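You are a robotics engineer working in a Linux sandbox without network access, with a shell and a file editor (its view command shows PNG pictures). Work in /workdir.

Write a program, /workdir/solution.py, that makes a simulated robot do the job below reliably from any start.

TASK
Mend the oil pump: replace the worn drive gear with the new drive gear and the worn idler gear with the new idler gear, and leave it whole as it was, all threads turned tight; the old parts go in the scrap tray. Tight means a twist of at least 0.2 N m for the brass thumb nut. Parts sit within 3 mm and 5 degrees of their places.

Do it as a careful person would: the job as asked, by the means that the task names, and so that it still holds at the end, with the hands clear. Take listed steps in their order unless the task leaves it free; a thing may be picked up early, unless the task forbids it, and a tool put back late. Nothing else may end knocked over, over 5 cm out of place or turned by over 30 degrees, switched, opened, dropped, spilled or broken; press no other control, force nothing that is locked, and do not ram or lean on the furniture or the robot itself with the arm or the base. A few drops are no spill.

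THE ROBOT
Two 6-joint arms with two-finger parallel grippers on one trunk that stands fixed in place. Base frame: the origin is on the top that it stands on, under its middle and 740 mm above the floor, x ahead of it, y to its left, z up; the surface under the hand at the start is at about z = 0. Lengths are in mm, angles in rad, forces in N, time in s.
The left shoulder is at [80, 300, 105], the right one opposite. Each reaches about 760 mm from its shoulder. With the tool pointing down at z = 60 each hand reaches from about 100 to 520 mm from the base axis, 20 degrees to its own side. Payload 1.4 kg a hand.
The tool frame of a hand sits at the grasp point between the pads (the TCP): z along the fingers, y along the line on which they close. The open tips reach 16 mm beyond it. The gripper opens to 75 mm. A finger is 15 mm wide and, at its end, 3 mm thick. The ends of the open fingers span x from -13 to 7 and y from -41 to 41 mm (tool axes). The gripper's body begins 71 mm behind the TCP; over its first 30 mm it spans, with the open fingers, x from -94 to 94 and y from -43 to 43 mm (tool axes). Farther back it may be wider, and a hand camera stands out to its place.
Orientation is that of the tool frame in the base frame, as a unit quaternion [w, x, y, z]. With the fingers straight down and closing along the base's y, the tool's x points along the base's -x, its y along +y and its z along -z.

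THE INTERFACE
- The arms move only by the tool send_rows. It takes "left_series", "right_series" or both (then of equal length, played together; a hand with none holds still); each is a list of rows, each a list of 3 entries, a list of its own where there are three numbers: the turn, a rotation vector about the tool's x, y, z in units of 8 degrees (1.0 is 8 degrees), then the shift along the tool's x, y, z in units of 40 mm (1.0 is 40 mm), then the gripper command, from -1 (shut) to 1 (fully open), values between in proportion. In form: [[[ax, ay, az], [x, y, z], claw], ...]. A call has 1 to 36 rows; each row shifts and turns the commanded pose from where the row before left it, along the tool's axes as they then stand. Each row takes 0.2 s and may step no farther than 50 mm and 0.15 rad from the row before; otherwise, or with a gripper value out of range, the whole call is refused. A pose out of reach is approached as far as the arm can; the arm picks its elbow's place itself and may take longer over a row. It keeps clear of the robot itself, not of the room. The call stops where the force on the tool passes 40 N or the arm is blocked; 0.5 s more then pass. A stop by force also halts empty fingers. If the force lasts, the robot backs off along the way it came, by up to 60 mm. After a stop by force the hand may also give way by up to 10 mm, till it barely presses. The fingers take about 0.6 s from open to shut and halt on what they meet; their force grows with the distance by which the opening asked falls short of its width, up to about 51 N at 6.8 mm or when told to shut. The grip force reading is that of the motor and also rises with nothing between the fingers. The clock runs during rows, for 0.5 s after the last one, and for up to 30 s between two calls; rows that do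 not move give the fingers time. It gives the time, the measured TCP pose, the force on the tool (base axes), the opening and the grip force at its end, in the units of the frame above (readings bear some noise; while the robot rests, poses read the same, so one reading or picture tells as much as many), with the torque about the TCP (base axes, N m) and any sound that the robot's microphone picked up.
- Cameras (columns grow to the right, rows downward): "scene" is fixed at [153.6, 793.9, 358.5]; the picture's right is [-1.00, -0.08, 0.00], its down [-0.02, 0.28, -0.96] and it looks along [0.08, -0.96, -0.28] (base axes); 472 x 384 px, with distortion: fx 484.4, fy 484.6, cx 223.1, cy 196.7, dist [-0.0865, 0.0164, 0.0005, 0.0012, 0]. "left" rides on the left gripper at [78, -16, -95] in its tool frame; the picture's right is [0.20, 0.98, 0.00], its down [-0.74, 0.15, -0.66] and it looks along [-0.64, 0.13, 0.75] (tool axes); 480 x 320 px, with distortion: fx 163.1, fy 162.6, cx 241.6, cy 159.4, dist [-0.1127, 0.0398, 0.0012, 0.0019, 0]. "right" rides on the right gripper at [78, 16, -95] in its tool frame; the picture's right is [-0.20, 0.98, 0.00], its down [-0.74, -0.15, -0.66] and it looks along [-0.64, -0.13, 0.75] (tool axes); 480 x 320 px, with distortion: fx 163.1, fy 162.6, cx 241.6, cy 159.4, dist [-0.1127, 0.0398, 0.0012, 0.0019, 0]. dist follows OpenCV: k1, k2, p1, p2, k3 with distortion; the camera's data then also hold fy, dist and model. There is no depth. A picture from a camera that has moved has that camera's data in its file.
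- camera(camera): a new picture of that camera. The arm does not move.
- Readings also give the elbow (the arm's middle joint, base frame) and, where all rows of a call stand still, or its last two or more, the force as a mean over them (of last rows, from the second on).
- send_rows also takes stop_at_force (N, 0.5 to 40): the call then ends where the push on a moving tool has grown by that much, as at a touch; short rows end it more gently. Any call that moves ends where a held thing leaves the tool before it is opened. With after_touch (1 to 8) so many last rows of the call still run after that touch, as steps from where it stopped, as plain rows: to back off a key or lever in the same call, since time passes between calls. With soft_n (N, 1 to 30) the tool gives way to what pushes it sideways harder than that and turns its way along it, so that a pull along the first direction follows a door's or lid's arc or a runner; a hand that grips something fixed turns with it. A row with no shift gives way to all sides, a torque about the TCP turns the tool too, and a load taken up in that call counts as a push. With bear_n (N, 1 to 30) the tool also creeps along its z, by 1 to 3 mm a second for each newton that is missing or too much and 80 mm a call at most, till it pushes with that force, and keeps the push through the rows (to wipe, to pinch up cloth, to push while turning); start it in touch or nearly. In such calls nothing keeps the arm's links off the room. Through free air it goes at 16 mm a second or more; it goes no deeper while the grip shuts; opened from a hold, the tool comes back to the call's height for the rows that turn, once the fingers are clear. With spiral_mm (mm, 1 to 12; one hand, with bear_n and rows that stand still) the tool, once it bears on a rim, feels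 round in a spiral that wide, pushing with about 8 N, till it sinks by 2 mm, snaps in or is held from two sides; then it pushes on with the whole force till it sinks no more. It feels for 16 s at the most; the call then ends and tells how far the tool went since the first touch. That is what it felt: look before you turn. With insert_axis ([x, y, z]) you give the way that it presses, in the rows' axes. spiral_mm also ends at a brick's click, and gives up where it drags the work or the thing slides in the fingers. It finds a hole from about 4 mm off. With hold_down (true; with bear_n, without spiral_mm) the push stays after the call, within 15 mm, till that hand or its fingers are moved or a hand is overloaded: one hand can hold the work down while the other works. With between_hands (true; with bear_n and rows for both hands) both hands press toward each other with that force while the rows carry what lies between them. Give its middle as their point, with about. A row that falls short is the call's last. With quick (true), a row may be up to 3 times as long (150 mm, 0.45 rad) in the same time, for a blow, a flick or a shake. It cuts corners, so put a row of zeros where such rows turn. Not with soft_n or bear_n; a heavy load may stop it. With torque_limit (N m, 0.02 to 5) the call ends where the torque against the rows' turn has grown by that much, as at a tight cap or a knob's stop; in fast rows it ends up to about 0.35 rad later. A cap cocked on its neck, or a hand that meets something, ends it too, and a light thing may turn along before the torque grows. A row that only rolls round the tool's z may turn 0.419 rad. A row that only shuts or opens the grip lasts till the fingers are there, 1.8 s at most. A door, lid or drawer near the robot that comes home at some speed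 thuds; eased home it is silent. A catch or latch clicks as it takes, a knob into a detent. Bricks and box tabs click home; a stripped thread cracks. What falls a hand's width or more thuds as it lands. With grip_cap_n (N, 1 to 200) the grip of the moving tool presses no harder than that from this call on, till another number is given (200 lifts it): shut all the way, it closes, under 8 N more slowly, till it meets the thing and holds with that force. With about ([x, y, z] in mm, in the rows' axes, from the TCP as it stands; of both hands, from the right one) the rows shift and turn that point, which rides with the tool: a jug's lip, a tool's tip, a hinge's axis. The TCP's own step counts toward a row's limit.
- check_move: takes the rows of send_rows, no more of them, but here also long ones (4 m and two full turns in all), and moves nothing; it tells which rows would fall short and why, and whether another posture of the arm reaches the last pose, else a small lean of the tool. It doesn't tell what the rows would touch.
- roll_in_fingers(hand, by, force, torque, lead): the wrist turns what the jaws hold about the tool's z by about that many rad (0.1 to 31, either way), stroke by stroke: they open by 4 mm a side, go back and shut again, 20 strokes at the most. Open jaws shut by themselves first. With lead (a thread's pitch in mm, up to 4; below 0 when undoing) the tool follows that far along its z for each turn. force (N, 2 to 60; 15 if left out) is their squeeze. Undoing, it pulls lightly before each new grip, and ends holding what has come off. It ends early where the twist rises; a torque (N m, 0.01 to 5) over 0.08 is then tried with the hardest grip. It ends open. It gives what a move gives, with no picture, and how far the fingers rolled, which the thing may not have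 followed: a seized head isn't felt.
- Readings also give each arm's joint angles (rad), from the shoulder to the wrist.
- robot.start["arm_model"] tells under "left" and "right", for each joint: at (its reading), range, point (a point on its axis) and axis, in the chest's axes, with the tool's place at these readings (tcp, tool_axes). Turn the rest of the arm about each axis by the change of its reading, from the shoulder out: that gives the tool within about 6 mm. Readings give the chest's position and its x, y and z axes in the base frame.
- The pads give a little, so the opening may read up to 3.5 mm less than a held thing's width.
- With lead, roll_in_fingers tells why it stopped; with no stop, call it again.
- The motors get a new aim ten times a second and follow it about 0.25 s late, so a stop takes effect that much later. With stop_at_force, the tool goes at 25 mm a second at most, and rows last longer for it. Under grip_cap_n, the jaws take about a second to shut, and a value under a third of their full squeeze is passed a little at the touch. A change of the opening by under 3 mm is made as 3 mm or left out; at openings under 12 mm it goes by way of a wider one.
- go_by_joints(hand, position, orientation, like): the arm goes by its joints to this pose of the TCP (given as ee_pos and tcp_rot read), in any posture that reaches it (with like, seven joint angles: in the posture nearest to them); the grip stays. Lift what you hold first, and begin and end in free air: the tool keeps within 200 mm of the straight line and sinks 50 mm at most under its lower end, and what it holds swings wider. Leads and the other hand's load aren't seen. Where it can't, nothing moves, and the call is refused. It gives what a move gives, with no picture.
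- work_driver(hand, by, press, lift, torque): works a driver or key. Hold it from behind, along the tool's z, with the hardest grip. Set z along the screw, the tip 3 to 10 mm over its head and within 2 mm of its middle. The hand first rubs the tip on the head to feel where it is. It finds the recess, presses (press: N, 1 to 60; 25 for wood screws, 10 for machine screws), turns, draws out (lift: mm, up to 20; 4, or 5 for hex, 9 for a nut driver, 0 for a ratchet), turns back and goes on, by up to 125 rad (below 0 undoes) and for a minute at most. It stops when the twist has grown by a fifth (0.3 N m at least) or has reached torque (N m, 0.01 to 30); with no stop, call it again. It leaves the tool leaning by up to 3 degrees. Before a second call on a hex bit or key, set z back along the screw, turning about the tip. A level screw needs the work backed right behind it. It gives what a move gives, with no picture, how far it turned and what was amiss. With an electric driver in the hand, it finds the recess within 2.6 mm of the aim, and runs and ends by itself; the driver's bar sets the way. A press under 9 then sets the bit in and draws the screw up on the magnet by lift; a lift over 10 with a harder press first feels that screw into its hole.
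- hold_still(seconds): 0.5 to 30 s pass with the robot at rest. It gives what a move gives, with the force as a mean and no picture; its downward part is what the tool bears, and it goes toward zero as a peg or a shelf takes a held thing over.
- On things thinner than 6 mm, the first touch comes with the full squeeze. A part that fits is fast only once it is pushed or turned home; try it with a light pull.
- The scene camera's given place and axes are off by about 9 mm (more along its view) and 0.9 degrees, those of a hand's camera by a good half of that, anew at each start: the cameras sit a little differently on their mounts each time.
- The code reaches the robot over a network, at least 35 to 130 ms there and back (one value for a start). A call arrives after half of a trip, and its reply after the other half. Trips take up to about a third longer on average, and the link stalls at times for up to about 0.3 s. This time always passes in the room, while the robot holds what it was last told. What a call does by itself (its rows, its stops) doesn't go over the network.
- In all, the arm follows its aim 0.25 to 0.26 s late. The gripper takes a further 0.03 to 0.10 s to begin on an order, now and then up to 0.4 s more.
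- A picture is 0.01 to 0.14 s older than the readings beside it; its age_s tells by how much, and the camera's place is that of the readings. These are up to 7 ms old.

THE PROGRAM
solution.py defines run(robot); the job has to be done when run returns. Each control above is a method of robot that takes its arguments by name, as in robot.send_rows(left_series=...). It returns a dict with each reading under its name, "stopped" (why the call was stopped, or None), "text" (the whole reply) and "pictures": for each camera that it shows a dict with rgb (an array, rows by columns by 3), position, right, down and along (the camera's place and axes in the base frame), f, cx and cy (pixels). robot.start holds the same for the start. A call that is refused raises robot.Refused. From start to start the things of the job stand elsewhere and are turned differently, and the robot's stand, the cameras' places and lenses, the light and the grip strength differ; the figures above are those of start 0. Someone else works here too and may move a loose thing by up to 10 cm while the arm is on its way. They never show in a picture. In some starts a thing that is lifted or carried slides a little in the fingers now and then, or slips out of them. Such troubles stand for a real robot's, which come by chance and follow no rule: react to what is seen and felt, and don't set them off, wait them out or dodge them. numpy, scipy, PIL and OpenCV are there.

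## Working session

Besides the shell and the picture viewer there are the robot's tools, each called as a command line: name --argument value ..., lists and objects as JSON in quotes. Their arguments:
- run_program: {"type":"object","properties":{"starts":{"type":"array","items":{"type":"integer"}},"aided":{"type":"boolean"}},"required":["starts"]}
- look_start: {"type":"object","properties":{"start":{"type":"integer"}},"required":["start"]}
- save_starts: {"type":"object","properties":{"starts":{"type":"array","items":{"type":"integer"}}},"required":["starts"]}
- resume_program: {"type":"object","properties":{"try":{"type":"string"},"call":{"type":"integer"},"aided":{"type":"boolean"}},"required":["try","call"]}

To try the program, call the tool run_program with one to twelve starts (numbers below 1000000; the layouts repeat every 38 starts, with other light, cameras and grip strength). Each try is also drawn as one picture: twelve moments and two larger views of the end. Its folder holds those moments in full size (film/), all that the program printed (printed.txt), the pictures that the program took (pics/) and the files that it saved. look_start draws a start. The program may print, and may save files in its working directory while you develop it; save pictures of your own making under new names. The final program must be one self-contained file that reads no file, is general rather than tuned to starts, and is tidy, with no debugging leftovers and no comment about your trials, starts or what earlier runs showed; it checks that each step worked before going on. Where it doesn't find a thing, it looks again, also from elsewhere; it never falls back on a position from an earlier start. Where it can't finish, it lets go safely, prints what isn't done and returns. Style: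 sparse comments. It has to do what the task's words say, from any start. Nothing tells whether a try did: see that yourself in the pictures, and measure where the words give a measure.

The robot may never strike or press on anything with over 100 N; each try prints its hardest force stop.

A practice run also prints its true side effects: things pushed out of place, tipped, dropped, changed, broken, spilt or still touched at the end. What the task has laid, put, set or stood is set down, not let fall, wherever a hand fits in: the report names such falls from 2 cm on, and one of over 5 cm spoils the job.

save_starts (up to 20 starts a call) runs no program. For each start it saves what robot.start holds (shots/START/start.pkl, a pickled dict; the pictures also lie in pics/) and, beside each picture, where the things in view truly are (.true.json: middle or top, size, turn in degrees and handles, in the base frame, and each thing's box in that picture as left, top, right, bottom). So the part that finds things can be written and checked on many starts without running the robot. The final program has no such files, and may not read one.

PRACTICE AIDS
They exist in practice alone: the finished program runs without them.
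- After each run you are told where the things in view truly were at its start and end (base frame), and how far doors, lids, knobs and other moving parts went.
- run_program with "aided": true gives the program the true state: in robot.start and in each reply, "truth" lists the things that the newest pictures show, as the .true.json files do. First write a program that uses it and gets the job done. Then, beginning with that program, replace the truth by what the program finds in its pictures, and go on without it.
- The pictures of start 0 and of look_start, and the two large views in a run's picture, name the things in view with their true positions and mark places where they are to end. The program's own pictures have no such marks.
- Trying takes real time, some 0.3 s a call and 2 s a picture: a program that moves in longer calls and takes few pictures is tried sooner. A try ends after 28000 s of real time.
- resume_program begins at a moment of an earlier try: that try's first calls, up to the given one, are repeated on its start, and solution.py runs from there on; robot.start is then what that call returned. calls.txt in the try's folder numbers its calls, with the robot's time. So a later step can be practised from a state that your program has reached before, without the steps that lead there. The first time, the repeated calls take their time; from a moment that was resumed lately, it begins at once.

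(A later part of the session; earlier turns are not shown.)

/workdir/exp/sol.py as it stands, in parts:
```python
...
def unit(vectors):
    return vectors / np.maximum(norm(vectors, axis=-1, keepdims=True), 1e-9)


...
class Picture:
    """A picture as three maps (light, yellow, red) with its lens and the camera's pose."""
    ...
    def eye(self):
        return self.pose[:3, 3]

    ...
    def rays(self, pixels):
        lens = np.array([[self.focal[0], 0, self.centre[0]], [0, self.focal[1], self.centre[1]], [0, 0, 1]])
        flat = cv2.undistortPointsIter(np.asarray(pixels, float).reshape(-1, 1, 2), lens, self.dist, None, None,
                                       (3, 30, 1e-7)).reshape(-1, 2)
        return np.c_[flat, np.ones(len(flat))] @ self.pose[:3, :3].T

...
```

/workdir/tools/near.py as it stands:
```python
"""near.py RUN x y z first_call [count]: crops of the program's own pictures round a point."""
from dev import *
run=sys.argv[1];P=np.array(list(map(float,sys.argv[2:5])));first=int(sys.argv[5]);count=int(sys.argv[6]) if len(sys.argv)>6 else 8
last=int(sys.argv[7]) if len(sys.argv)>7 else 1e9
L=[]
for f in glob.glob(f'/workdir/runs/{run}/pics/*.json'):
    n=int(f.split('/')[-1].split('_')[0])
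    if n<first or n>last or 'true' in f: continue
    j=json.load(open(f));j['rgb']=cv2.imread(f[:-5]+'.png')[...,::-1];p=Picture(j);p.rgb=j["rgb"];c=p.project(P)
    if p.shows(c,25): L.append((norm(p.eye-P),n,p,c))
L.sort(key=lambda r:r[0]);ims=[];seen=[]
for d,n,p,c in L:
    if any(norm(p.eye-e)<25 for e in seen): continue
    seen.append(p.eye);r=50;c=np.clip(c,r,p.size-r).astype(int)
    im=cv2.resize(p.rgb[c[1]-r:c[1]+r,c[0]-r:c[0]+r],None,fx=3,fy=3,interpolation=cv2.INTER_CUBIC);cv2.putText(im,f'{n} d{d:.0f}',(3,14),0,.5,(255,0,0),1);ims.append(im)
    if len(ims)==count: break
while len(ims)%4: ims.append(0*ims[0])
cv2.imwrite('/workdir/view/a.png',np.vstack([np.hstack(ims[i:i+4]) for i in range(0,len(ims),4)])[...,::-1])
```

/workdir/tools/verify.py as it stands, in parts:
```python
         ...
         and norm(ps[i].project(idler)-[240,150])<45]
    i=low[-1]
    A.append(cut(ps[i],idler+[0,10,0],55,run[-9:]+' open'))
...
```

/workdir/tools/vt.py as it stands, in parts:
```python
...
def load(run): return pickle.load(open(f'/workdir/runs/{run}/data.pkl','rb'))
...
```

```bash
cd /workdir; cat src/g_shop.py
```

```text
# ---------------------------------------------------------------- the workplace, and moving about in it

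VANTAGES = [(215, 305, -60), (230, 300, 0), (230, 245, 55), (230, 170, 100), (190, 110, 150), (260, 90, 25)]
# ways across: the reach that the hand is drawn in to (None: by way of home), and whether it is set straight
WAYS = [(np.inf, False), (320, False), (240, False), (None, False), (400, True), (320, True), (240, True)]


class Workplace:
    """Knows where things are, and takes the hands from place to place without touching them."""

    def __init__(self, robot):
        self.robot = robot
        self.arms = [Arm(robot, side) for side in SIDES]
        self.survey, self.leaflet, self.fixtures = None, [], POLE
        self.plain = self.busy = None
        self.used = np.zeros(BENCH.shape[:2], bool)
        self.tray = Thing("scrap tray", "tray", red)
        self.things, self.active = [self.tray], None
        self.leeway = 0.0  # grows where a thing is hard to get at: narrows the fingers' play and the robot's margin

    def held_by(self, arm):
        return next((thing for thing in self.things if thing.anchor is arm), None)

    def shapes(self, *but):
        """Everything that is known, as (shape, pose)."""
        loose = [shape for thing in self.things if thing not in but and not thing.lost for shape in thing.shapes]
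        return self.fixtures + loose + (placed(PUMP, self.survey.pose) if self.survey and "pump" not in but else [])

    def set_leaflet_back(self, thing):
        """Where a thing seems to lie within the leaflet's foot, the leaflet must stand farther back."""
        for pose in self.leaflet:
            x, y, z = apply(inv(pose) @ thing.pose, thing.cloud).T
            back = (x - LEAFLET_SLOPE * z)[np.abs(y) < 212].max(initial=0)
            if 0 < back < 35:
                self.fixtures = POLE + placed(WHOLE_LEAFLET, pose @ frame([back, 0, 0]))

    def other(self, arm):
        return self.arms[1 - self.arms.index(arm)]

    def own_room(self, arm, q, balls):
        """About how far balls that ride on the tool are from where the robot keeps clear of itself."""
        read, other = carried(arm.chain.pose(q), balls), self.other(arm)
        pairs = ((arm.links(q - arm.errors, 3) + [0, 0, 0, 14], read[balls[:, 3] < 40]),
                 (np.vstack([other.links(self.home(other)) + [0, 0, 0, 25], STAND]), read[balls[:, 3] > 4]))
        return min((cdist(near[:, :3], body[:, :3]) - near[:, 3:] - body[:, 3]).min() for body, near in pairs)

    def cramped(self, arm, q):
        """Whether the hand is close by the robot itself."""
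        return self.own_room(arm, q, hand_balls(OPEN)) < 40

    def way_up(self, arm):
        """The step for each mm of rise: straight up, but close by the robot back the way that a leaning hand comes."""
        way = UP - self.cramped(arm, arm.q) * arm.pose[:3, 2]
        return way / way[2]

    def room(self, arm, q, balls, shapes):
        """The least distance from balls that ride on the tool to shapes, the bench and the robot itself."""
        true = carried(arm.pose_at(q), balls)
        return min((true[:, 2] - true[:, 3]).min(), clearance(true, shapes), self.own_room(arm, q, balls) + self.leeway)

    def cost(self, arm, poses, opening, shapes):
        """How awkward tool poses are for an arm; endless where it can't take them or would touch something."""
        costs, q = [], None
        for pose in poses:
            q = arm.solve(pose, q)
            miss = gap(arm.pose_at(q), pose)
            if norm(miss[:3]) > 1.5 or norm(miss[3:]) > 0.015 or q[2] < 0.5:
                return np.inf
            room = self.room(arm, q, hand_balls(opening), shapes)
            if room < 1:
                return np.inf
            spare, reach = np.abs(q - arm.chain.limits).min(), arm.reach(pose[:3, 3]) / 400
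            costs.append(12 / (room + 3) + 0.04 / spare + 0.1 * q[5] ** 2 + max(reach ** 2, reach ** 5))
        return np.mean(costs)

    @lru_cache
    def home(self, arm):
        outward = np.sign(arm.chain.foot[1]) * rad(45)
        return arm.solve(pointing(arm.chain.foot + spin(outward) @ [180, 0, 170], outward))

    def use(self, arm):
        """Sends the other arm out of this one's way."""
        if self.active is not None and self.active is not arm:
            self.cross(self.active, self.home(self.active))
        self.active = arm

    def travel(self, arm, goal):
        end = arm.solve(goal)
        if norm(gap(arm.pose_at(end), goal) / np.repeat([25, 0.6], 3)) > 1:
            raise Trouble(f"out of the {arm.side} arm's reach")
        if not self.held_by(arm) and self.route(arm, end, self.home(arm), hand_balls(OPEN), self.shapes())[0] < 2:
            raise Trouble(f"the {arm.side} hand would have no way back")
        self.use(arm)
        self.cross(arm, end)

    def route(self, arm, start, end, balls, shapes):
        """The room to spare on, and the corners of, a way across that clears things that may have been moved."""
        def shunted(q, floor, reach=np.inf, straight=False):
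            if reach is None:
                return np.r_[self.home(arm)[:5], q[5]]
            pose = arm.pose_at(q)
            if straight:
                pose, q = pointing(pose[:3, 3], arm.bearing(pose[:3, 3])), None
            out = (pose[:3, 3] - arm.chain.foot) * [1, 1, 0]
            by = UP * max(floor - carried(pose, balls)[:, 2].min(), 0) - unit(out) * max(norm(out) - reach, 0)
            return arm.solve(shifted(pose, by), q)

        step = gap(arm.pose_at(start), arm.pose_at(end))
        floors = ([0] if norm(step[:2]) < 30 and norm(step[3:]) < 0.3 else []) + [85, 105, 125, 145]
        best = -np.inf, None
        for way, floor in itertools.product(WAYS, floors):
            corners = [shunted(start, floor), *(shunted(q, floor, *way) for q in (start, end)), shunted(end, floor)]
            path = [q for a, b in zip(corners, corners[1:]) for q in arm.sweep(a, b, 15)]
            best = max(best, (min(self.room(arm, q, balls, shapes) for q in path), corners), key=by_score)
            if best[0] > 15 + self.leeway:
                break
        return best[0] - np.clip(self.room(arm, start, balls, shapes) - 2, -12, 0), best[1]

    def cross(self, arm, end):
        """Goes up, across and down to joint readings."""
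        held = self.held_by(arm)
        balls, shapes = hand_balls(round(arm.width)), self.shapes(held)
        if held:
            balls = np.vstack([balls, carried(held.local, held.dots)])
        spare, corners = self.route(arm, arm.q, end, balls, shapes)
        if spare < 0:
            raise Trouble(f"no free way for the {arm.side} hand")
        legs = [arm.sweep(a, b, 40) for a, b in zip(corners, corners[1:]) if np.abs(a - b).max() > 0.002]
        path = sum(legs, corners[:1])
        if held:
            path = self.lowered(arm, path, end, balls, shapes)
        path = arm.line(arm.q, path[0], 25) + path + path[-1:] + arm.line(path[-1], end, 25)
        self.must(arm, arm.follow(path, learn=True))

    def lowered(self, arm, path, end, balls, shapes):
        """The same way across, as low as there is room for, so that what slips out doesn't fall far."""
        loose = [thing for thing in self.things if thing.anchor not in (arm, self.survey)]
        poses, drops, order = [arm.pose_at(q) for q in path], np.zeros(len(path)), np.arange(len(path))
        for i, pose in enumerate(poses):
            tops = [thing.top for thing in loose if norm((thing.place - pose[:3, 3])[:2]) < 140]
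            for drop in np.arange(10, carried(pose, balls)[:, 2].min() - max([28, *tops]) - 14, 10):
                if self.room(arm, arm.solve(shifted(pose, -drop * UP), path[i]), balls, shapes) < 22:
                    break
                drops[i] = drop
        for i, q in ((0, arm.q), (-1, end)):
            drops[i] = min(drops[i], poses[i][2, 3] - arm.pose_at(q)[2, 3])
        drops = (drops + 24 * np.abs(order - order[:, None])).min(1)
        return [arm.solve(shifted(pose, -drop * UP), q) for pose, drop, q in zip(poses, drops, path)]

    def must(self, arm, done):
        """Goes on only if a move was done and what the hand held is still in it."""
        thing, why = self.held_by(arm), arm.reply["stopped"]
        if thing and why:
            arm.grip(0.0)
        if thing and arm.width < thing.hold.width - 6:
            thing.lose()
            arm.load = 0.0
            raise Trouble(f"the {thing.name} slipped out")
        if not done:
            raise Trouble(f"the {arm.side} arm was stopped: {why or 'out of reach'}")

    def shoot(self, arm):
        """A shot that also knows where the robot hides the bench."""
        shot = arm.look()
        balls = [carried(each.pose, hand_balls(round(each.width))) for each in self.arms]
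        shot.free = shot.uncovered(np.vstack(balls + [each.links(each.q) for each in self.arms]))
        return shot

    def look_round(self, aside=0.0):
        """Shots of the whole bench by both hands."""
        shots = []
        for arm in self.arms:
            self.use(arm)
            side = np.sign(arm.chain.foot[1])
            arm.grip(OPEN)
            for x, y, heading in VANTAGES:
                with suppress(Trouble):
                    self.travel(arm, pointing([x, side * y, 160], -side * (rad(heading) - aside), -0.1))
                    shots.append(self.shoot(arm))
        return shots

    def screened(self, points, camera):
        """The share of the points that the pump hides from a camera."""
        return hidden(points, camera[:3, 3], HOUSING, self.survey.pose).mean()

    def look_at(self, point, count, height=110, aside=0.0):
        """Shots from several sides of what rests at a point."""
        options, shapes, height = [], self.shapes(), max(height, point[2] + 80)
        stands = [(-70, 0, -0.1), (-30, 0, 0), (10, 0, 0), (30, 25, 0), (50, 0, 0.25), (110, 15, 0.2), (170, 25, 0.2)]
        for arm, (back, z, lean), turn in itertools.product(self.arms, stands, np.arange(-1.6, 1.7, 0.4)):
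            heading = arm.bearing(point) + turn + aside / 2
            pose = pointing(point * [1, 1, 0] + spin(heading) @ [-back, 0, height + z], heading, lean)
            cost = self.cost(arm, [pose, shifted(pose, -12 * UP)], OPEN, shapes)
            if cost < np.inf:
                camera, round_it = pose @ arm.mount, point + np.c_[disc(16)[::6], np.full(8, 22)]
                sight = camera[:3, 3] - point
                cost += norm(sight) / 60 + 4 * self.screened(round_it, camera) + 6 * max(unit(sight)[2] - 0.8, 0)
                options.append([cost + 0.3 * (arm is not self.active), arm, unit(sight), pose])
        shots = []
        while options and len(shots) < count:
            _, arm, sight, pose = options.pop(np.argmin([option[0] for option in options]))
            with suppress(Trouble):
                self.travel(arm, pose)
                arm.grip(OPEN)
                shots.append(self.shoot(arm))
            for option in options:
                option[0] += 3 * max(1 - norm(option[2] - sight) / 0.6, 0) + 2 * (option[1] is not arm)
        return shots

    def known(self, shapes):
        """The bench's cells under the robot and these shapes."""
        bases = (np.abs(BENCH[..., 0] - 60) < 42) & (np.abs(np.abs(BENCH[..., 1]) - 300) < 107)
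        return bases | footprint(shapes, 5)

    def deck(self):
        """The bench's cells under the pump's housing."""
        return footprint(placed(COVER, self.survey.pose), 6)

    def levels(self):
        """The height of what a thing would rest on at each cell."""
        tray = footprint([] if self.tray.lost else self.tray.shapes)
        covered = any(thing.kind == "cover" and thing.anchor is self.survey for thing in self.things)
        plate = footprint(placed(PUMP[:1], self.survey.pose))
        return np.select([self.deck(), plate, tray], [DECK + 14 * covered, 8, 4])

    def on_pump(self, thing):
        """Whether a thing is on the pump's housing or hard by it."""
        return (footprint(thing.shapes, 8) & self.deck()).any()

    def spots(self, thing, arms):
        """Free places on the bench for a thing that suit these arms, best first."""
        space = room_round(~self.plain | self.known(self.shapes(thing)))
        radius = 50 if thing.kind == "cover" else 18
        reach = np.array([arm.reach(BENCH) for arm in arms])
        score = (space - radius).clip(None, 45) - 0.13 * apart(self.survey.pose[:3, 3])
        score -= 0.4 * (np.abs(reach - 275) - 40).clip(0).sum(0) + 0.6 * (130 - BENCH[..., 0]).clip(0)
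        score -= 1000 * (self.used | (space < min(radius + 12, 40)))
        return [BENCH[cell] for cell in peaks(score, 8, 30) if score[cell] > -500], space
```

```bash
cd /workdir; sed -n 285,335p runs/084_start1120/calls.txt | tr '\n' ';' | cut -c1-1600; echo; python3 - <<'E'
import json,glob
fs=sorted(glob.glob('/workdir/runs/084_start1120/pics/*.json'),key=lambda f:int(f.split('/')[-1].split('_')[0]))
j=json.load(open(fs[100]));print(j.keys())
for f in fs[95:175]:
    j=json.load(open(f));print(f.split('/')[-1][:-5],[round(v) for v in j['position']],end=' | ')
E
```

```text
285 582.2 s send_rows;286 586.3 s send_rows;287 587.5 s send_rows;288 587.5 s camera;289 591.7 s send_rows;290 592.5 s send_rows;291 592.6 s camera;292 598.8 s send_rows;293 599.5 s send_rows;294 599.8 s camera;295 605.6 s send_rows;296 606.3 s send_rows;297 606.4 s camera;298 610.6 s send_rows;299 611.4 s send_rows;300 611.5 s camera;301 617.0 s send_rows;302 617.8 s send_rows;303 617.9 s camera;304 635.0 s send_rows;305 635.8 s send_rows;306 635.8 s camera;307 639.2 s send_rows;308 640.0 s send_rows;309 640.1 s camera;310 644.8 s send_rows;311 645.6 s send_rows;312 645.7 s camera;313 662.0 s send_rows;314 662.8 s send_rows;315 662.9 s camera;316 667.0 s send_rows;317 667.8 s send_rows;318 667.9 s camera;319 673.5 s send_rows;320 674.2 s send_rows;321 674.3 s camera;322 693.7 s send_rows;323 694.5 s send_rows;324 694.6 s camera;325 698.9 s send_rows;326 699.6 s send_rows;327 699.7 s camera;328 709.6 s send_rows;329 714.2 s send_rows;330 715.0 s send_rows;331 715.0 s camera;332 725.5 s send_rows;333 727.5 s send_rows;334 728.3 s send_rows;335 728.4 s camera;

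dict_keys(['position', 'right', 'down', 'along', 'f', 'cx', 'cy', 'fy', 'dist', 'model', 'age_s'])
410_left [241, 147, 268] | 412_left [184, 109, 262] | 416_right [174, -236, 260] | 418_right [131, -284, 254] | 421_right [148, -306, 258] | 423_right [208, -263, 262] | 425_right [235, -188, 265] | 427_right [181, -123, 262] | 430_right [181, -204, 230] | 433_right [91, -65, 229] | 436_right [295, -204, 226] | 440_right [134, -141, 231] | 443_right [244, -175, 227] | 446_right [85, -38, 231] | 449_right [181, -220, 191] | 452_right [312, -322, 186] | 455_right [230, -61, 187] | 459_right [315, -231, 186] | 462_right [245, -48, 212] | 465_right [178, -265, 212] | 468_right [92, -162, 231] | 471_right [215, -272, 228] | 474_right [111, -48, 226] | 478_right [43, -67, 188] | 481_right [226, -74, 209] | 485_right [66, 49, 186] | 489_right [127, -385, 227] | 493_right [180, -200, 230] | 496_right [84, -62, 230] | 499_right [154, -180, 232] | 502_right [84, -30, 229] | 505_right [268, -195, 228] | 508_right [194, -13, 251] | 511_right [122, -186, 231] | 514_right [80, -80, 230] | 518_right [229, -230, 224] | 521_right [164, -174, 190] | 524_right [240, -324, 188] | 527_right [281, -51, 183] | 532_left [144, 140, 224] | 535_left [84, -16, 230] | 538_left [312, 146, 226] | 541_left [60, 118, 188] | 544_left [214, 268, 187] | 547_left [180, 81, 210] | 552_left [91, 194, 207] | 557_left [-102, 167, 190] | 562_left [200, 163, 188] | 568_right [276, -136, 191] | 571_right [303, 27, 186] | 574_right [361, -213, 188] | 577_right [273, -111, 191] | 580_right [259, 4, 190] | 583_right [365, -178, 188] | 588_left [209, 230, 263] | 590_left [168, 260, 260] | 592_left [164, 270, 260] | 594_left [202, 228, 263] | 596_left [220, 164, 264] | 598_left [184, 80, 263] | 602_right [201, -235, 263]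 | 604_right [148, -257, 260] | 606_right [137, -280, 256] | 608_right [181, -252, 261] | 610_right [211, -202, 262] | 612_right [186, -94, 266] | 616_right [82, -126, 231] | 619_right [226, -208, 227] | 622_right [75, -12, 225] | 626_left [345, 97, 186] | 629_left [222, 175, 204] | 632_left [230, -59, 211] | 636_right [91, -149, 233] | 640_right [283, -240, 226] | 643_right [103, -34, 225] | 646_right [124, -138, 229] | 649_right [237, -164, 226] | 652_right [65, -40, 227] | 656_right [146, -181, 208] | 661_right [-54, -285, 212] | 
```

```bash
cd /workdir; python3 - <<'E'
import json,glob
fs=sorted(glob.glob('/workdir/runs/084_start1120/pics/*.json'),key=lambda f:int(f.split('/')[-1].split('_')[0]))
for f in fs[:95]:
    n=int(f.split('/')[-1].split('_')[0])
    if n<190 or n>330: continue
    j=json.load(open(f));print(f.split('/')[-1][:-5],[round(v) for v in j['position']],end=' | ')
E
```

```text
210_right [295, -177, 236] | 212_right [189, -229, 162] | 218_right [191, -228, 162] | 222_right [213, -141, 236] | 225_right [213, -140, 218] | 229_right [214, -142, 192] | 232_right [215, -141, 226] | 234_right [321, -246, 156] | 241_right [324, -243, 158] | 244_right [180, -108, 237] | 247_right [183, -108, 218] | 253_right [183, -109, 194] | 256_right [183, -108, 235] | 259_right [227, -310, 233] | 261_right [226, -310, 188] | 267_right [229, -312, 200] | 270_right [194, -5, 231] | 273_right [194, -6, 207] | 275_right [196, -5, 183] | 279_right [195, -5, 224] | 281_right [258, -274, 232] | 283_right [261, -276, 187] | 289_right [260, -279, 198] | 294_left [292, 183, 193] | 297_left [295, 188, 170] | 299_left [294, 185, 146] | 302_left [294, 186, 179] | 310_left [203, 101, 227] | 313_left [74, -9, 230] | 317_left [145, 87, 228] | 320_left [69, -62, 230] | 323_left [313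, 73, 228] | 326_left [178, -72, 252] | 
```

```bash
cd /workdir; python3 - <<'E'
import cv2,numpy as np
d='/workdir/runs/084_start1120/pics/'
ims=[]
for n in (299,302,310,313,317,320,323,326):
    im=cv2.imread(f'{d}{n}_left.png');im=(255*(im/255.)**.7).astype(np.uint8);im=cv2.resize(im,None,fx=1.4,fy=1.4,interpolation=cv2.INTER_CUBIC);cv2.putText(im,str(n),(3,18),0,.7,(0,0,255),2);ims.append(im)
cv2.imwrite('view/a.png',np.vstack([np.hstack(ims[i:i+2]) for i in range(0,8,2)]))
E
```

```text
(no output)
```

View /workdir/view/a.png

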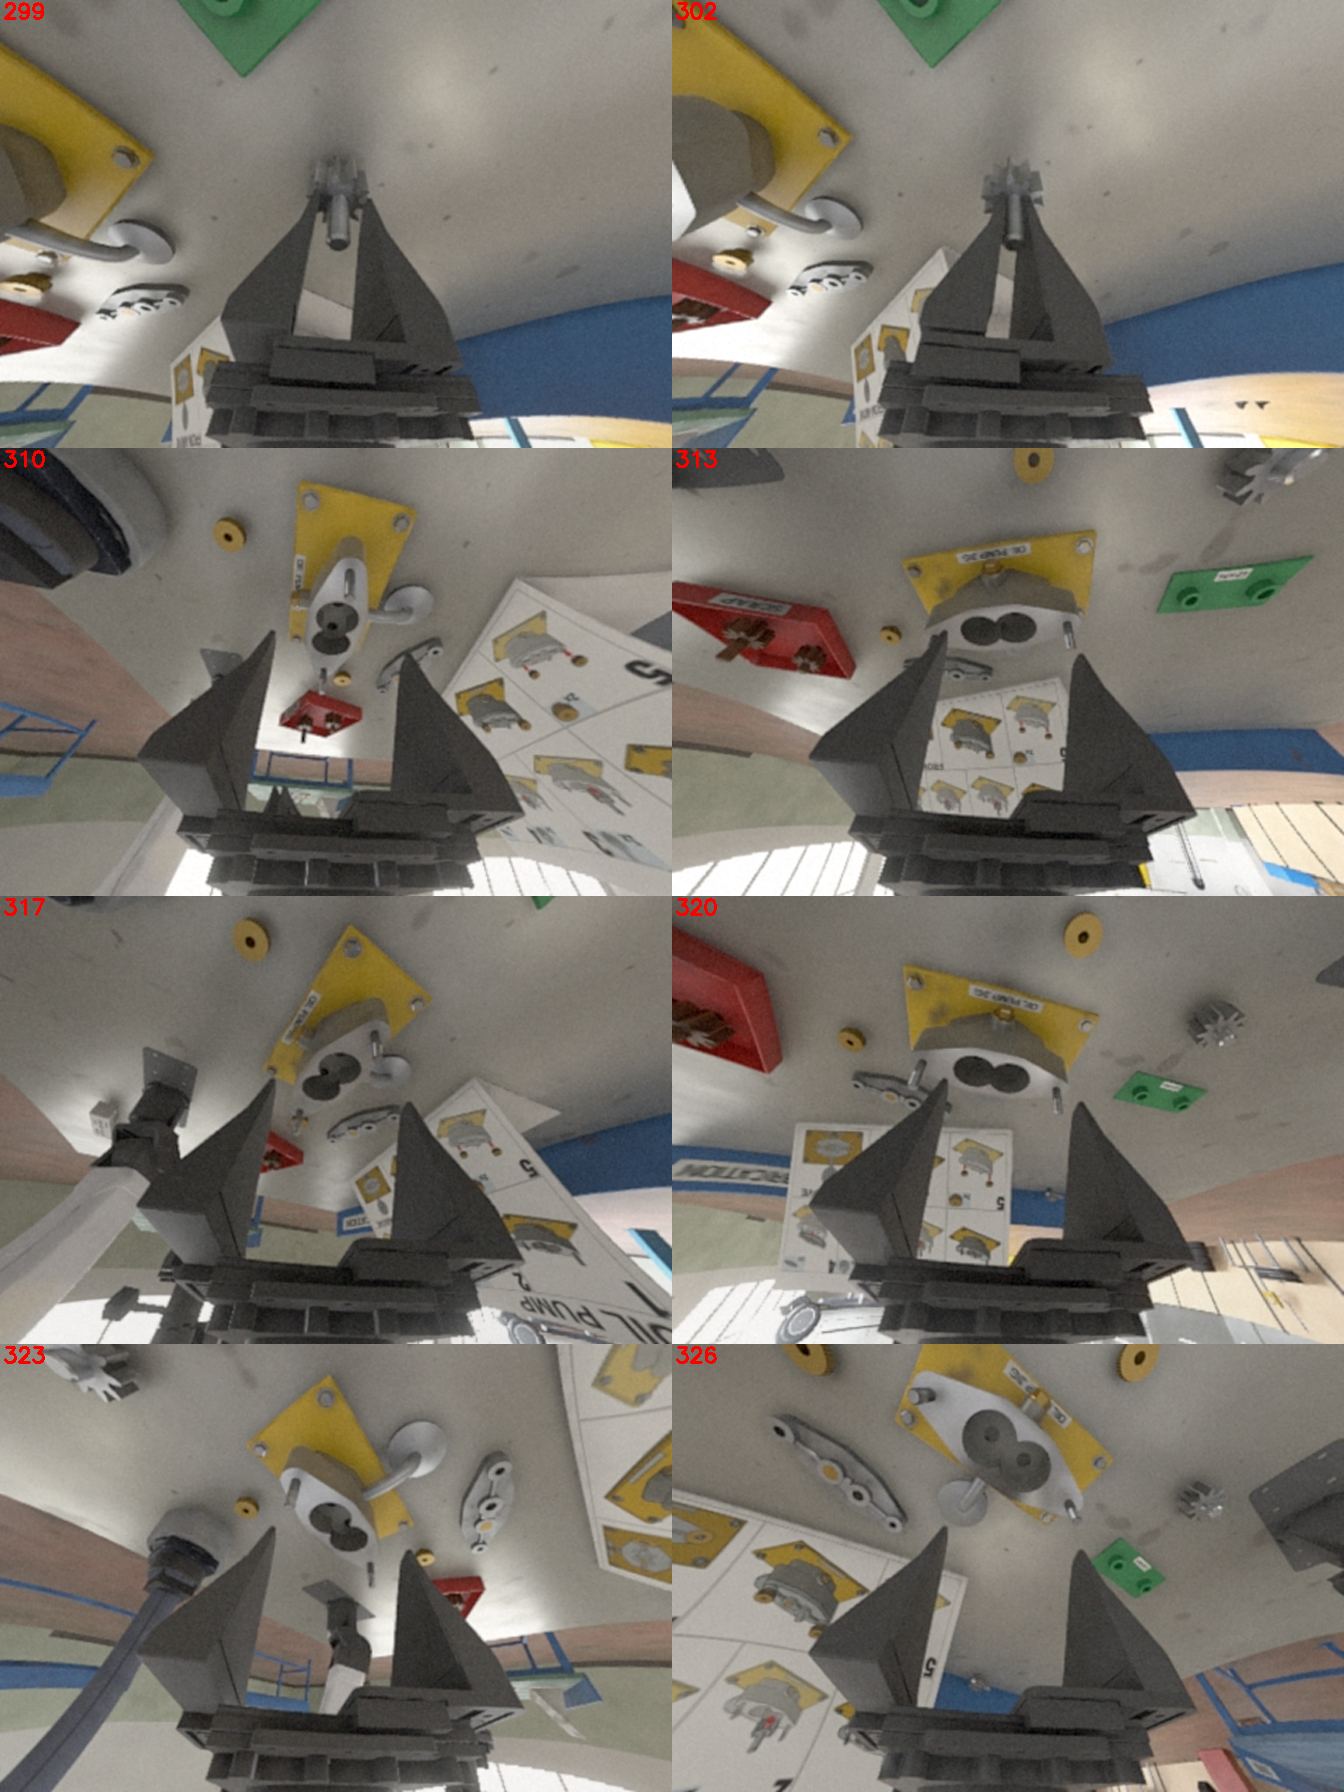

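```bash
cd /workdir/tools; cat ../src/b_vision.py | sed -n 1,75p; grep -n "BENCH\b" ../src/f_search.py | head -5
```

```text
# ---------------------------------------------------------------- pictures and edge fitting

ANY, BRASS, YELLOW_IN, YELLOW_OUT, DARK_IN, RED_IN = range(6)


class Picture:
    """A picture as three maps (light, yellow, red) with its lens and the camera's pose."""

    def __init__(self, raw, pose=None):
        r, g, b = np.moveaxis(np.asarray(raw["rgb"], np.float32), 2, 0)
        total = r + g + b + 30
        self.maps = np.dstack([2 * np.sqrt(total / 300), 2 * (r + g - 2 * b) / total, 3 * (r - g) / total])
        self.focal = np.array([raw["f"], raw.get("fy", raw["f"])], float)
        self.centre = np.array([raw["cx"], raw["cy"]], float)
        self.dist = np.array(raw.get("dist", [0] * 5), float)
        self.size = np.array(total.shape[::-1])
        if pose is None:
            u, _, v = np.linalg.svd(np.array([raw["right"], raw["down"], raw["along"]]).T)
            pose = frame(raw["position"], u @ v)
        self.pose = pose
        self.hand = []

    @property
    def eye(self):
        return self.pose[:3, 3]

    @cached_property
    def grain(self):
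        """The direction across the edge at each pixel, as a doubled angle; short where the picture is plain."""
        down, right = np.gradient(cv2.GaussianBlur(self.maps, (0, 0), 0.6), axis=(0, 1))
        xx, yy, xy = (right * right).sum(2), (down * down).sum(2), (right * down).sum(2)
        return np.dstack([xx - yy, 2 * xy]) / (xx + yy + 3 * np.percentile(xx + yy, 30) + 0.01 ** 2)[..., None]

    def project(self, points):
        """Pixels of points; those behind the camera or far to its side land outside the picture."""
        local = (np.asarray(points, float) - self.eye) @ self.pose[:3, :3]
        depth = np.maximum(local[..., 2], 1e-3)
        x, y = local[..., 0] / depth, local[..., 1] / depth
        k1, k2, p1, p2 = self.dist[:4]
        r = np.minimum(x * x + y * y, 4.0)
        s = 1 + k1 * r + k2 * r * r
        bent = np.stack([x * s + 2 * p1 * x * y + p2 * r + 2 * p2 * np.minimum(x * x, 4),
                         y * s + 2 * p2 * x * y + p1 * r + 2 * p1 * np.minimum(y * y, 4)], -1)
        pixels = bent * self.focal + self.centre
        return np.where((local[..., 2:] > 5) & (np.abs(x) + np.abs(y) < 5)[..., None], pixels, -999.0)

    def rays(self, pixels):
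        lens = np.array([[self.focal[0], 0, self.centre[0]], [0, self.focal[1], self.centre[1]], [0, 0, 1]])
        flat = cv2.undistortPointsIter(np.asarray(pixels, float).reshape(-1, 1, 2), lens, self.dist, None, None,
                                       (3, 30, 1e-7)).reshape(-1, 2)
        return np.c_[flat, np.ones(len(flat))] @ self.pose[:3, :3].T

    def shows(self, pixels, border=3):
        return ((pixels > border) & (pixels < self.size - 1 - border)).all(-1)

    def read(self, pixels, image=None):
        image = self.maps if image is None else image
        flat = np.asarray(pixels, np.float32).reshape(-1, 2)
        rows = -(-len(flat) // 1024)
        padded = np.zeros((rows * 1024, 2), np.float32)
        padded[:len(flat)] = flat
        values = cv2.remap(image, padded.reshape(rows, 1024, 2), None, cv2.INTER_LINEAR,
                           borderMode=cv2.BORDER_REPLICATE)
        return values.reshape(rows * 1024, -1)[:len(flat)].reshape(np.shape(pixels)[:-1] + image.shape[2:])

    def uncovered(self, balls):
        """A map that is 1 where none of the balls (centre, radius) shows."""
        pixels = grid(np.arange(1.5, self.size[1], 4), np.arange(1.5, self.size[0], 4))[..., ::-1]
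        centres = balls[:, :3] - self.eye
        reach = (centres ** 2).sum(1) - balls[:, 3] ** 2
        covered = (unit(self.rays(pixels)) @ centres[reach > 0].T > np.sqrt(reach[reach > 0])).any(1)
        free = cv2.erode((~covered).reshape(pixels.shape[:2]).astype(np.float32), np.ones((3, 3)))
        return cv2.resize(free, tuple(self.size))

6:BENCH = grid(np.arange(-80, 620, CELL), np.arange(-600, 601, CELL), [0])[:, :, 0]
11:    layers, points = [], BENCH + np.multiply.outer(z, UP)
14:        shown = shot.shows(pixels, 5) & (shot.read(pixels, shot.free) > 0.9) & (norm(BENCH - shot.eye, axis=2) < 560)
22:    return norm((BENCH - place)[..., :2], axis=2)
27:    index = ((points - BENCH[0, 0])[:, :2] / CELL).round().astype(int)
```

```bash
cd /workdir; cat src/f_search.py
```

```text
# ---------------------------------------------------------------- finding things on the bench

CELL = 4.0
BENCH = grid(np.arange(-80, 620, CELL), np.arange(-600, 601, CELL), [0])[:, :, 0]


def from_above(shots, z, measure, screens=()):
    """A measure of each shot over the bench's cells at a height; NaN where the shot doesn't show the cell."""
    layers, points = [], BENCH + np.multiply.outer(z, UP)
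    for shot in shots:
        pixels = shot.project(points)
        shown = shot.shows(pixels, 5) & (shot.read(pixels, shot.free) > 0.9) & (norm(BENCH - shot.eye, axis=2) < 560)
        for screen in screens:
            shown[shown] = ~hidden(points[shown], shot.eye, *screen)
        layers.append(np.where(shown, shot.read(pixels, measure(shot).astype(np.float32)), np.nan))
    return np.array(layers)


def apart(place):
    return norm((BENCH - place)[..., :2], axis=2)


def under(cells, points):
    """The values of a map of the bench under points."""
    index = ((points - BENCH[0, 0])[:, :2] / CELL).round().astype(int)
    return cells[tuple(index.clip(0, np.array(cells.shape) - 1).T)]


def peaks(score, count, distance):
    """The highest cells, some distance apart."""
    score, found = score.copy(), []
    for _ in range(count):
        cell = np.unravel_index(score.argmax(), score.shape)
        found.append(cell)
        score[apart(BENCH[cell]) < distance] = score.min()
    return found


def matches(share, pattern, yaws):
    """Poses at which a pattern (a function of x and y in its own frame) fits a map of the bench, best first."""
    steps, scores = np.arange(-280, 281, CELL), []
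    for yaw in yaws:
        kernel = pattern(*np.moveaxis(grid(steps, steps) @ spin(yaw)[:2, :2], 2, 0))
        scores.append(cv2.filter2D(share, -1, kernel / (kernel > 0).sum(), borderType=cv2.BORDER_CONSTANT))
    best, turn = np.max(scores, 0), np.argmax(scores, 0)
    return [upright(BENCH[cell], yaws[turn[cell]]) for cell in peaks(best, 3, 60) if best[cell] > 0.08]


def slabs(shots, z, colour, length, width):
    """Likely poses of a coloured rectangle."""

    def pattern(x, y):
        outside = np.maximum(np.abs(x) - length / 2, np.abs(y) - width / 2)
        return (outside < 0) - 0.7 * (np.abs(outside - 16) < 12)

    layers = from_above(shots, z, colour)
    return matches(np.nansum(layers, 0) / (np.isfinite(layers).sum(0) + 1), pattern, rad(np.arange(-90, 90, 6)))


def tint(shot, channel, least):
    """Where a shot is that much more yellow (1) or red (2) than its middling colour."""
    values = shot.maps[..., channel]
    return ((values - np.median(values) - least) / 0.15 + 0.5).clip(0, 1)


def yellow(shot):
    return tint(shot, 1, 0.5) * (1 - tint(shot, 2, 0.75))


def red(shot):
    return tint(shot, 2, 0.8)


def rusty(shot):
    return tint(shot, 2, 0.17) * (1 - tint(shot, 1, 0.75)) * (1 - red(shot))


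def grey(shot):
    return 1 - colour(shot)


def texture(shot):
    light = shot.maps[..., 0]
    detail = np.abs(cv2.GaussianBlur(light, (0, 0), 0.8) - cv2.GaussianBlur(light, (0, 0), 2.0))
    detail = cv2.GaussianBlur(detail, (0, 0), 3.0)
    return ((detail - np.percentile(detail, 20)) / 0.04).clip(0, 1)


def colour(shot):
    tints = cv2.GaussianBlur(shot.maps[..., 1:], (0, 0), 1.0)
    return (norm(tints - np.median(tints, (0, 1)), axis=2) / 0.4 - 0.3).clip(0, 1)


def in_all(*sources):
    """The least that any shot shows of a measure at each cell, so that what only hides the cell drops out."""
    return np.fmin.reduce(from_above(*sources))


def silhouette(shapes, size, project):
    mask = np.zeros(size, np.uint8)
    for shape, pose in shapes:
        for side, *ends in shape.solids:
            pixels = project(apply(pose, np.vstack([side.points + z * UP for z in ends])))
            pixels = pixels[pixels[:, 0] > -999]
            if len(pixels):
                cv2.fillConvexPoly(mask, hull(pixels).round().astype(np.int32), 1)
    return mask > 0


def footprint(shapes, margin=0.0):
    """The bench's cells under shapes."""
    covered = silhouette(shapes, BENCH.shape[:2], lambda points: (points - BENCH[0, 0])[:, 1::-1] / CELL)
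    return room_round(covered) <= margin


def room_round(taken):
    return CELL * cv2.distanceTransform((~taken).astype(np.uint8), cv2.DIST_L2, 5).clip(0, 1000)


def blobs(share, radius):
    steps = np.arange(-30, 31) * CELL
    kernel = norm(grid(steps, steps), axis=2) <= radius
    return cv2.filter2D(np.nan_to_num(share), -1, kernel / kernel.sum())


def find_leaflet(shots):
    """The pose of the middle of the leaflet's front foot, x pointing behind it."""

    def pattern(x, y):
        outside = np.maximum(-x, np.abs(y) - 212)
        return ((outside < 0) - 2.0 * (outside > 0) * (outside < 36)) * (x < 90)

    share = np.nan_to_num(3 * in_all(shots, 0, texture)).clip(0, 1) * (BENCH[..., 0] > 130)
    return matches(share, pattern, rad(np.arange(-45, 46, 3)))[:1]


def survey_pump(arms, shots):
    """Finds the pump in the shots and learns the arms' errors from it."""

    def attempt(pose):
        survey = Survey(arms, pose)
        survey.publish()
        size = [len(view_of(shot.refresh(), CLOSED)[1](pose)) / norm(shot.eye - pose[:3, 3]) for shot in shots]
        return survey, sum(max(survey.sight(shots[i], CLOSED) - 0.45, 0) for i in np.argsort(size)[::-1])

    for pose in slabs(shots, 8, yellow, 99, 188):
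        tries = [attempt(pose @ upright([0, 0, 0], turn)) for turn in (0, np.pi)]
        survey, score = max(tries, key=lambda pair: pair[1])
        if score > 0.4:
            survey.publish()
            for shot in shots:
                shot.refresh()
            return survey
    return None


def fit_resting(pose, view, doubt):
    """Fits a thing that rests on something level, its place known to about doubt."""
    tipped, turn = abs(pose[2, 2]) < 0.997, min(1.5 * doubt, 5)
    spread = spread_of([doubt, doubt, min(doubt, 3)], [0.5 + 1.5 * tipped, 0.5 + 1.5 * tipped, turn])
    spread[3:, 3:] += tipped * np.outer(pose[:3, 2], pose[:3, 2]) * rad(turn) ** 2
    if doubt > 3:
        pose = slide(pose, view, 2.5 * doubt)
    return fit_edges(pose, [view], spread, (3, 2.5, 2, 1.5, 1.5))


def attitudes(thing, tilts):
    """Axes that a thing may have at these tilts, some degrees apart."""
    spins = {"nut": [0.0], "cover": rad(np.arange(0, 360, 12))}.get(thing.kind, np.arange(3) * TOOTH / 3)
    for tilt in rad(tilts):
        count = max(round((16 if thing.kind == "cover" else 26) * np.sin(tilt)), 1)
        for yaw, own in itertools.product(np.arange(count) * 2 * np.pi / count, spins):
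            yield spin(yaw) @ rot([0, tilt, 0]) @ spin(own)


def heat(picture, edges, span):
    """The likeness of edges for each shift by up to span pixels, spread a little to allow for the camera's error."""
    if len(edges) < 10:
        return np.zeros((1, 1), np.float32)
    pixels, normals = edges.in_picture(picture)
    corner = pixels.round().min(0)
    columns, rows = (pixels.round() - corner).astype(int).T
    pattern = np.zeros((rows.max() + 1, columns.max() + 1, 2), np.float32)
    pattern[rows, columns] = doubled(normals) / max(len(edges), 40)
    patch = cv2.warpAffine(picture.grain, np.c_[np.eye(2), span - corner], np.add(pattern.shape[1::-1], 2 * span))
    result = cv2.matchTemplate(patch, pattern, cv2.TM_CCORR)
    for loss in (0.0, 0.01, 0.01, 0.02, 0.02, 0.02, 0.02, 0.02):
        result = np.maximum(result, cv2.dilate(result, None) - loss)
    return result


def fit_in_all(pose, views):
    """Fits one attitude to several views, each of which may show the place a little differently. A pose for each."""
    poses = [slide(pose, view, 8) for view in views]
    for turn, reaches in ((6, (3, 2.5)), (4, (2.5, 2)), (2, (2, 1.5)), (0.1, (1.5,))):
        spread = spread_of(2.5, turn)
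        fits = [fit_edges(pose, [view], spread, reaches) for pose, view in zip(poses, views)]
        weights = [inv(inv(fit.information + inv(spread))[3:, 3:]) for fit in fits]
        mean = np.linalg.solve(sum(weights), sum(w @ gap(poses[0], fit.pose)[3:] for w, fit in zip(weights, fits)))
        poses = [frame(fit.pose[:3, 3], rot(mean) @ poses[0][:3, :3]) for fit in fits]
    return poses


def joint_likeness(poses, views):
    split = norm(np.ptp([pose[:2, 3] for pose in poses], axis=0))
    return np.mean(list(map(likeness, poses, views))) - 0.01 * max(split - 14, 0)


def recognise(thing, place, shots, others, tilts, rivals):
    """The poses, one for each shot, at which a thing resting near a place, clear of rivals, explains the shots best."""
    parts, depth = placed(thing.parts, frame(-thing.middle)), 28 if place[2] > 20 else 4
    steps = np.arange(-44, 45, 2) if thing.kind == "cover" else np.arange(-26, 27, 2)
    offsets = grid(steps, steps, np.arange(-depth, depth + 1, 4)).reshape(-1, 3)
    shifts = [shot.project(place + 15 * UP + offsets) - shot.project(place + 15 * UP) for shot in shots]
    odds = -0.004 * norm(offsets[:, :2], axis=1)
    odds -= sum(norm((place + offsets - at)[:, :2], axis=1) < thing.spacing for at in rivals)
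    tries = []
    for axes in attitudes(thing, tilts):
        pose = thing.resting(place, axes) @ frame(thing.middle)
        score = odds + sum(shot.read(shift + 45, heat(shot, view_of(shot, parts)[1](pose).moved(pose), 45))
                           for shot, shift in zip(shots, shifts))
        tries.append((score.max(), shifted(pose, offsets[score.argmax()])))
    views = [view_of(shot, parts, others) for shot in shots]
    fits = [fit_in_all(guess, views) for _, guess in sorted(tries, key=lambda pair: -pair[0])[:8]]
    return [pose @ frame(-thing.middle) for pose in max(fits, key=lambda poses: joint_likeness(poses, views))]


SHAFT_SIGN = {"drive": 0.5, "idler": 0.2}  # as much as the shaft of a lying gear shows in three shots


def end_signs(thing, pose, shot, others):
    """How much a shot speaks for each kind alike (rows), as it is or overturned (columns)."""
    signs = np.zeros((2, 2))
    for j, at in enumerate((pose, thing.overturned(pose))):
        if thing.kind == "cover":
            pixels = shot.project(apply(at, np.c_[PLUG, np.full(len(PLUG), 18.5 * (at[2, 2] > 0))]))
            signs[:, j] = (shot.read(pixels, yellow(shot)) * shot.shows(pixels)).mean()
        if thing.kind == "nut":
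            view = view_of(shot, NUT, others)
            at = fit_edges(at, [view], spread_of(2.5, 2), (3, 2, 1.5, 1.5)).pose
            signs[:, j] = likeness(at, view) * (1 - 0.1 * at[2, 2])  # brass on brass shows poorly
        for i, parts in enumerate(GEARS.values() if thing.kind in GEARS else ()):
            edges = view_of(shot, parts[1:], others + placed(parts[:1], pose))[1](at).moved(at)
            if len(edges):
                signs[i, j] = (agreement(shot, *edges.in_picture(shot)) - 0.25).sum() / 100
    return signs


def speak_against(signs, margin):
    return signs[:, 1].max() > signs[:, 0].max() + margin


def stands_out(thing, pose, shot, others):
    """How much more detail a shot shows on a thing than round it."""
    own, known = (silhouette(shapes, shot.size[::-1], shot.project) for shapes in (placed(thing.parts, pose), others))
    away = (room_round(own) / CELL - 2) * norm(shot.eye - pose[:3, 3]) / shot.focal[0]
    ring, detail = (away > 1.5) & (away < 10) & ~known, texture(shot)
    return detail[own].mean() - detail[ring].mean() if own.any() and ring.any() else 0.0


def judge(thing, poses, shots, others):
    """How sure it is that the shots show a thing at these poses: (likeness to spare, thing, pose, end signs)."""
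    signs = sum(end_signs(thing, pose, shot, others) for pose, shot in zip(poses, shots))
    if speak_against(signs, 0.1):
        poses, signs = list(map(thing.overturned, poses)), signs[:, ::-1]
    own = signs[int(thing.kind == "idler"), 0]
    doubt = min(signs.max() - own, 0.1)
    if abs(poses[0][2, 2]) < 0.99 and thing.kind in GEARS:
        relief = np.mean([stands_out(thing, pose, shot, others) for pose, shot in zip(poses, shots)])
        doubt += 0.1 + 0.12 * np.clip(1 - own / SHAFT_SIGN[thing.kind], 0, 1) - np.clip(relief - 0.48, -0.03, 0.12)
    elif abs(poses[0][2, 2]) < 0.99:
        doubt += 0.05 if thing.kind == "nut" else 0.1
    if thing.kind == "cover":  # upside down it shows no plug, and its plain face is easily mistaken
        doubt += 0.2 - 0.2 * np.sign(poses[0][2, 2]) * own / len(shots)
    core = np.c_[disc(9)[::4], np.full(12, thing.middle[2])]
    hue = np.mean([shot.read(shot.project(apply(pose, core)), thing.hue(shot)) for pose, shot in zip(poses, shots)])
    doubt += 0.5 * max(0.7 - hue, 0)
    like = joint_likeness(poses, [view_of(shot, thing.parts, others) for shot in shots])
    return like - thing.like - 0.02 - doubt, thing, poses[-1], signs
```

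```bash
cd /workdir/tools; python3 - <<'E'
from dev import *
d='/workdir/runs/084_start1120/pics/'
A=np.zeros((3,3));b=np.zeros(3)
for n,px in ((320,((1052-672)/1.4,(1194-896)/1.4)),(326,((978-672)/1.4,(1682-1344)/1.4))):
    j=json.load(open(f'{d}{n}_left.json'));j['rgb']=cv2.imread(f'{d}{n}_left.png')[...,::-1];p=Picture(j)
    r=unit(p.rays([px])[0]);print(p.eye+r*(18-p.eye[2])/r[2])
E
python3 near.py 084_start1120 690 120 18 305 8
```

```text
[696.   185.79  18.  ]
[694.38 188.04  18.  ]
```

View /workdir/view/a.png

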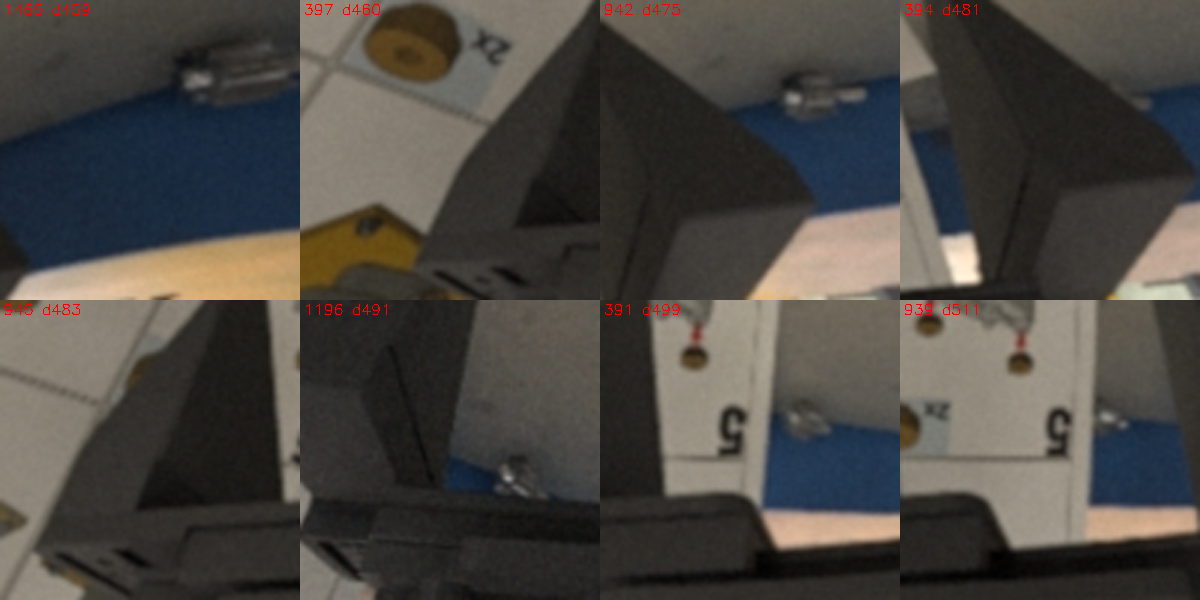

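```bash
cd /workdir/tools; sed -i 's/    i=low\[-1\]/    i=low[-1] if low else 0/' verify.py; python3 verify.py 084 220,0 220,-50 320,-150 170,-100 220,-50 220,-50 270,-150; cd ..; python3 -c "
import cv2,numpy as np
cv2.imwrite('view/c.png',np.vstack([cv2.imread('view/a.png'),cv2.imread('view/b.png')]))"
```

```text
(no output)
```

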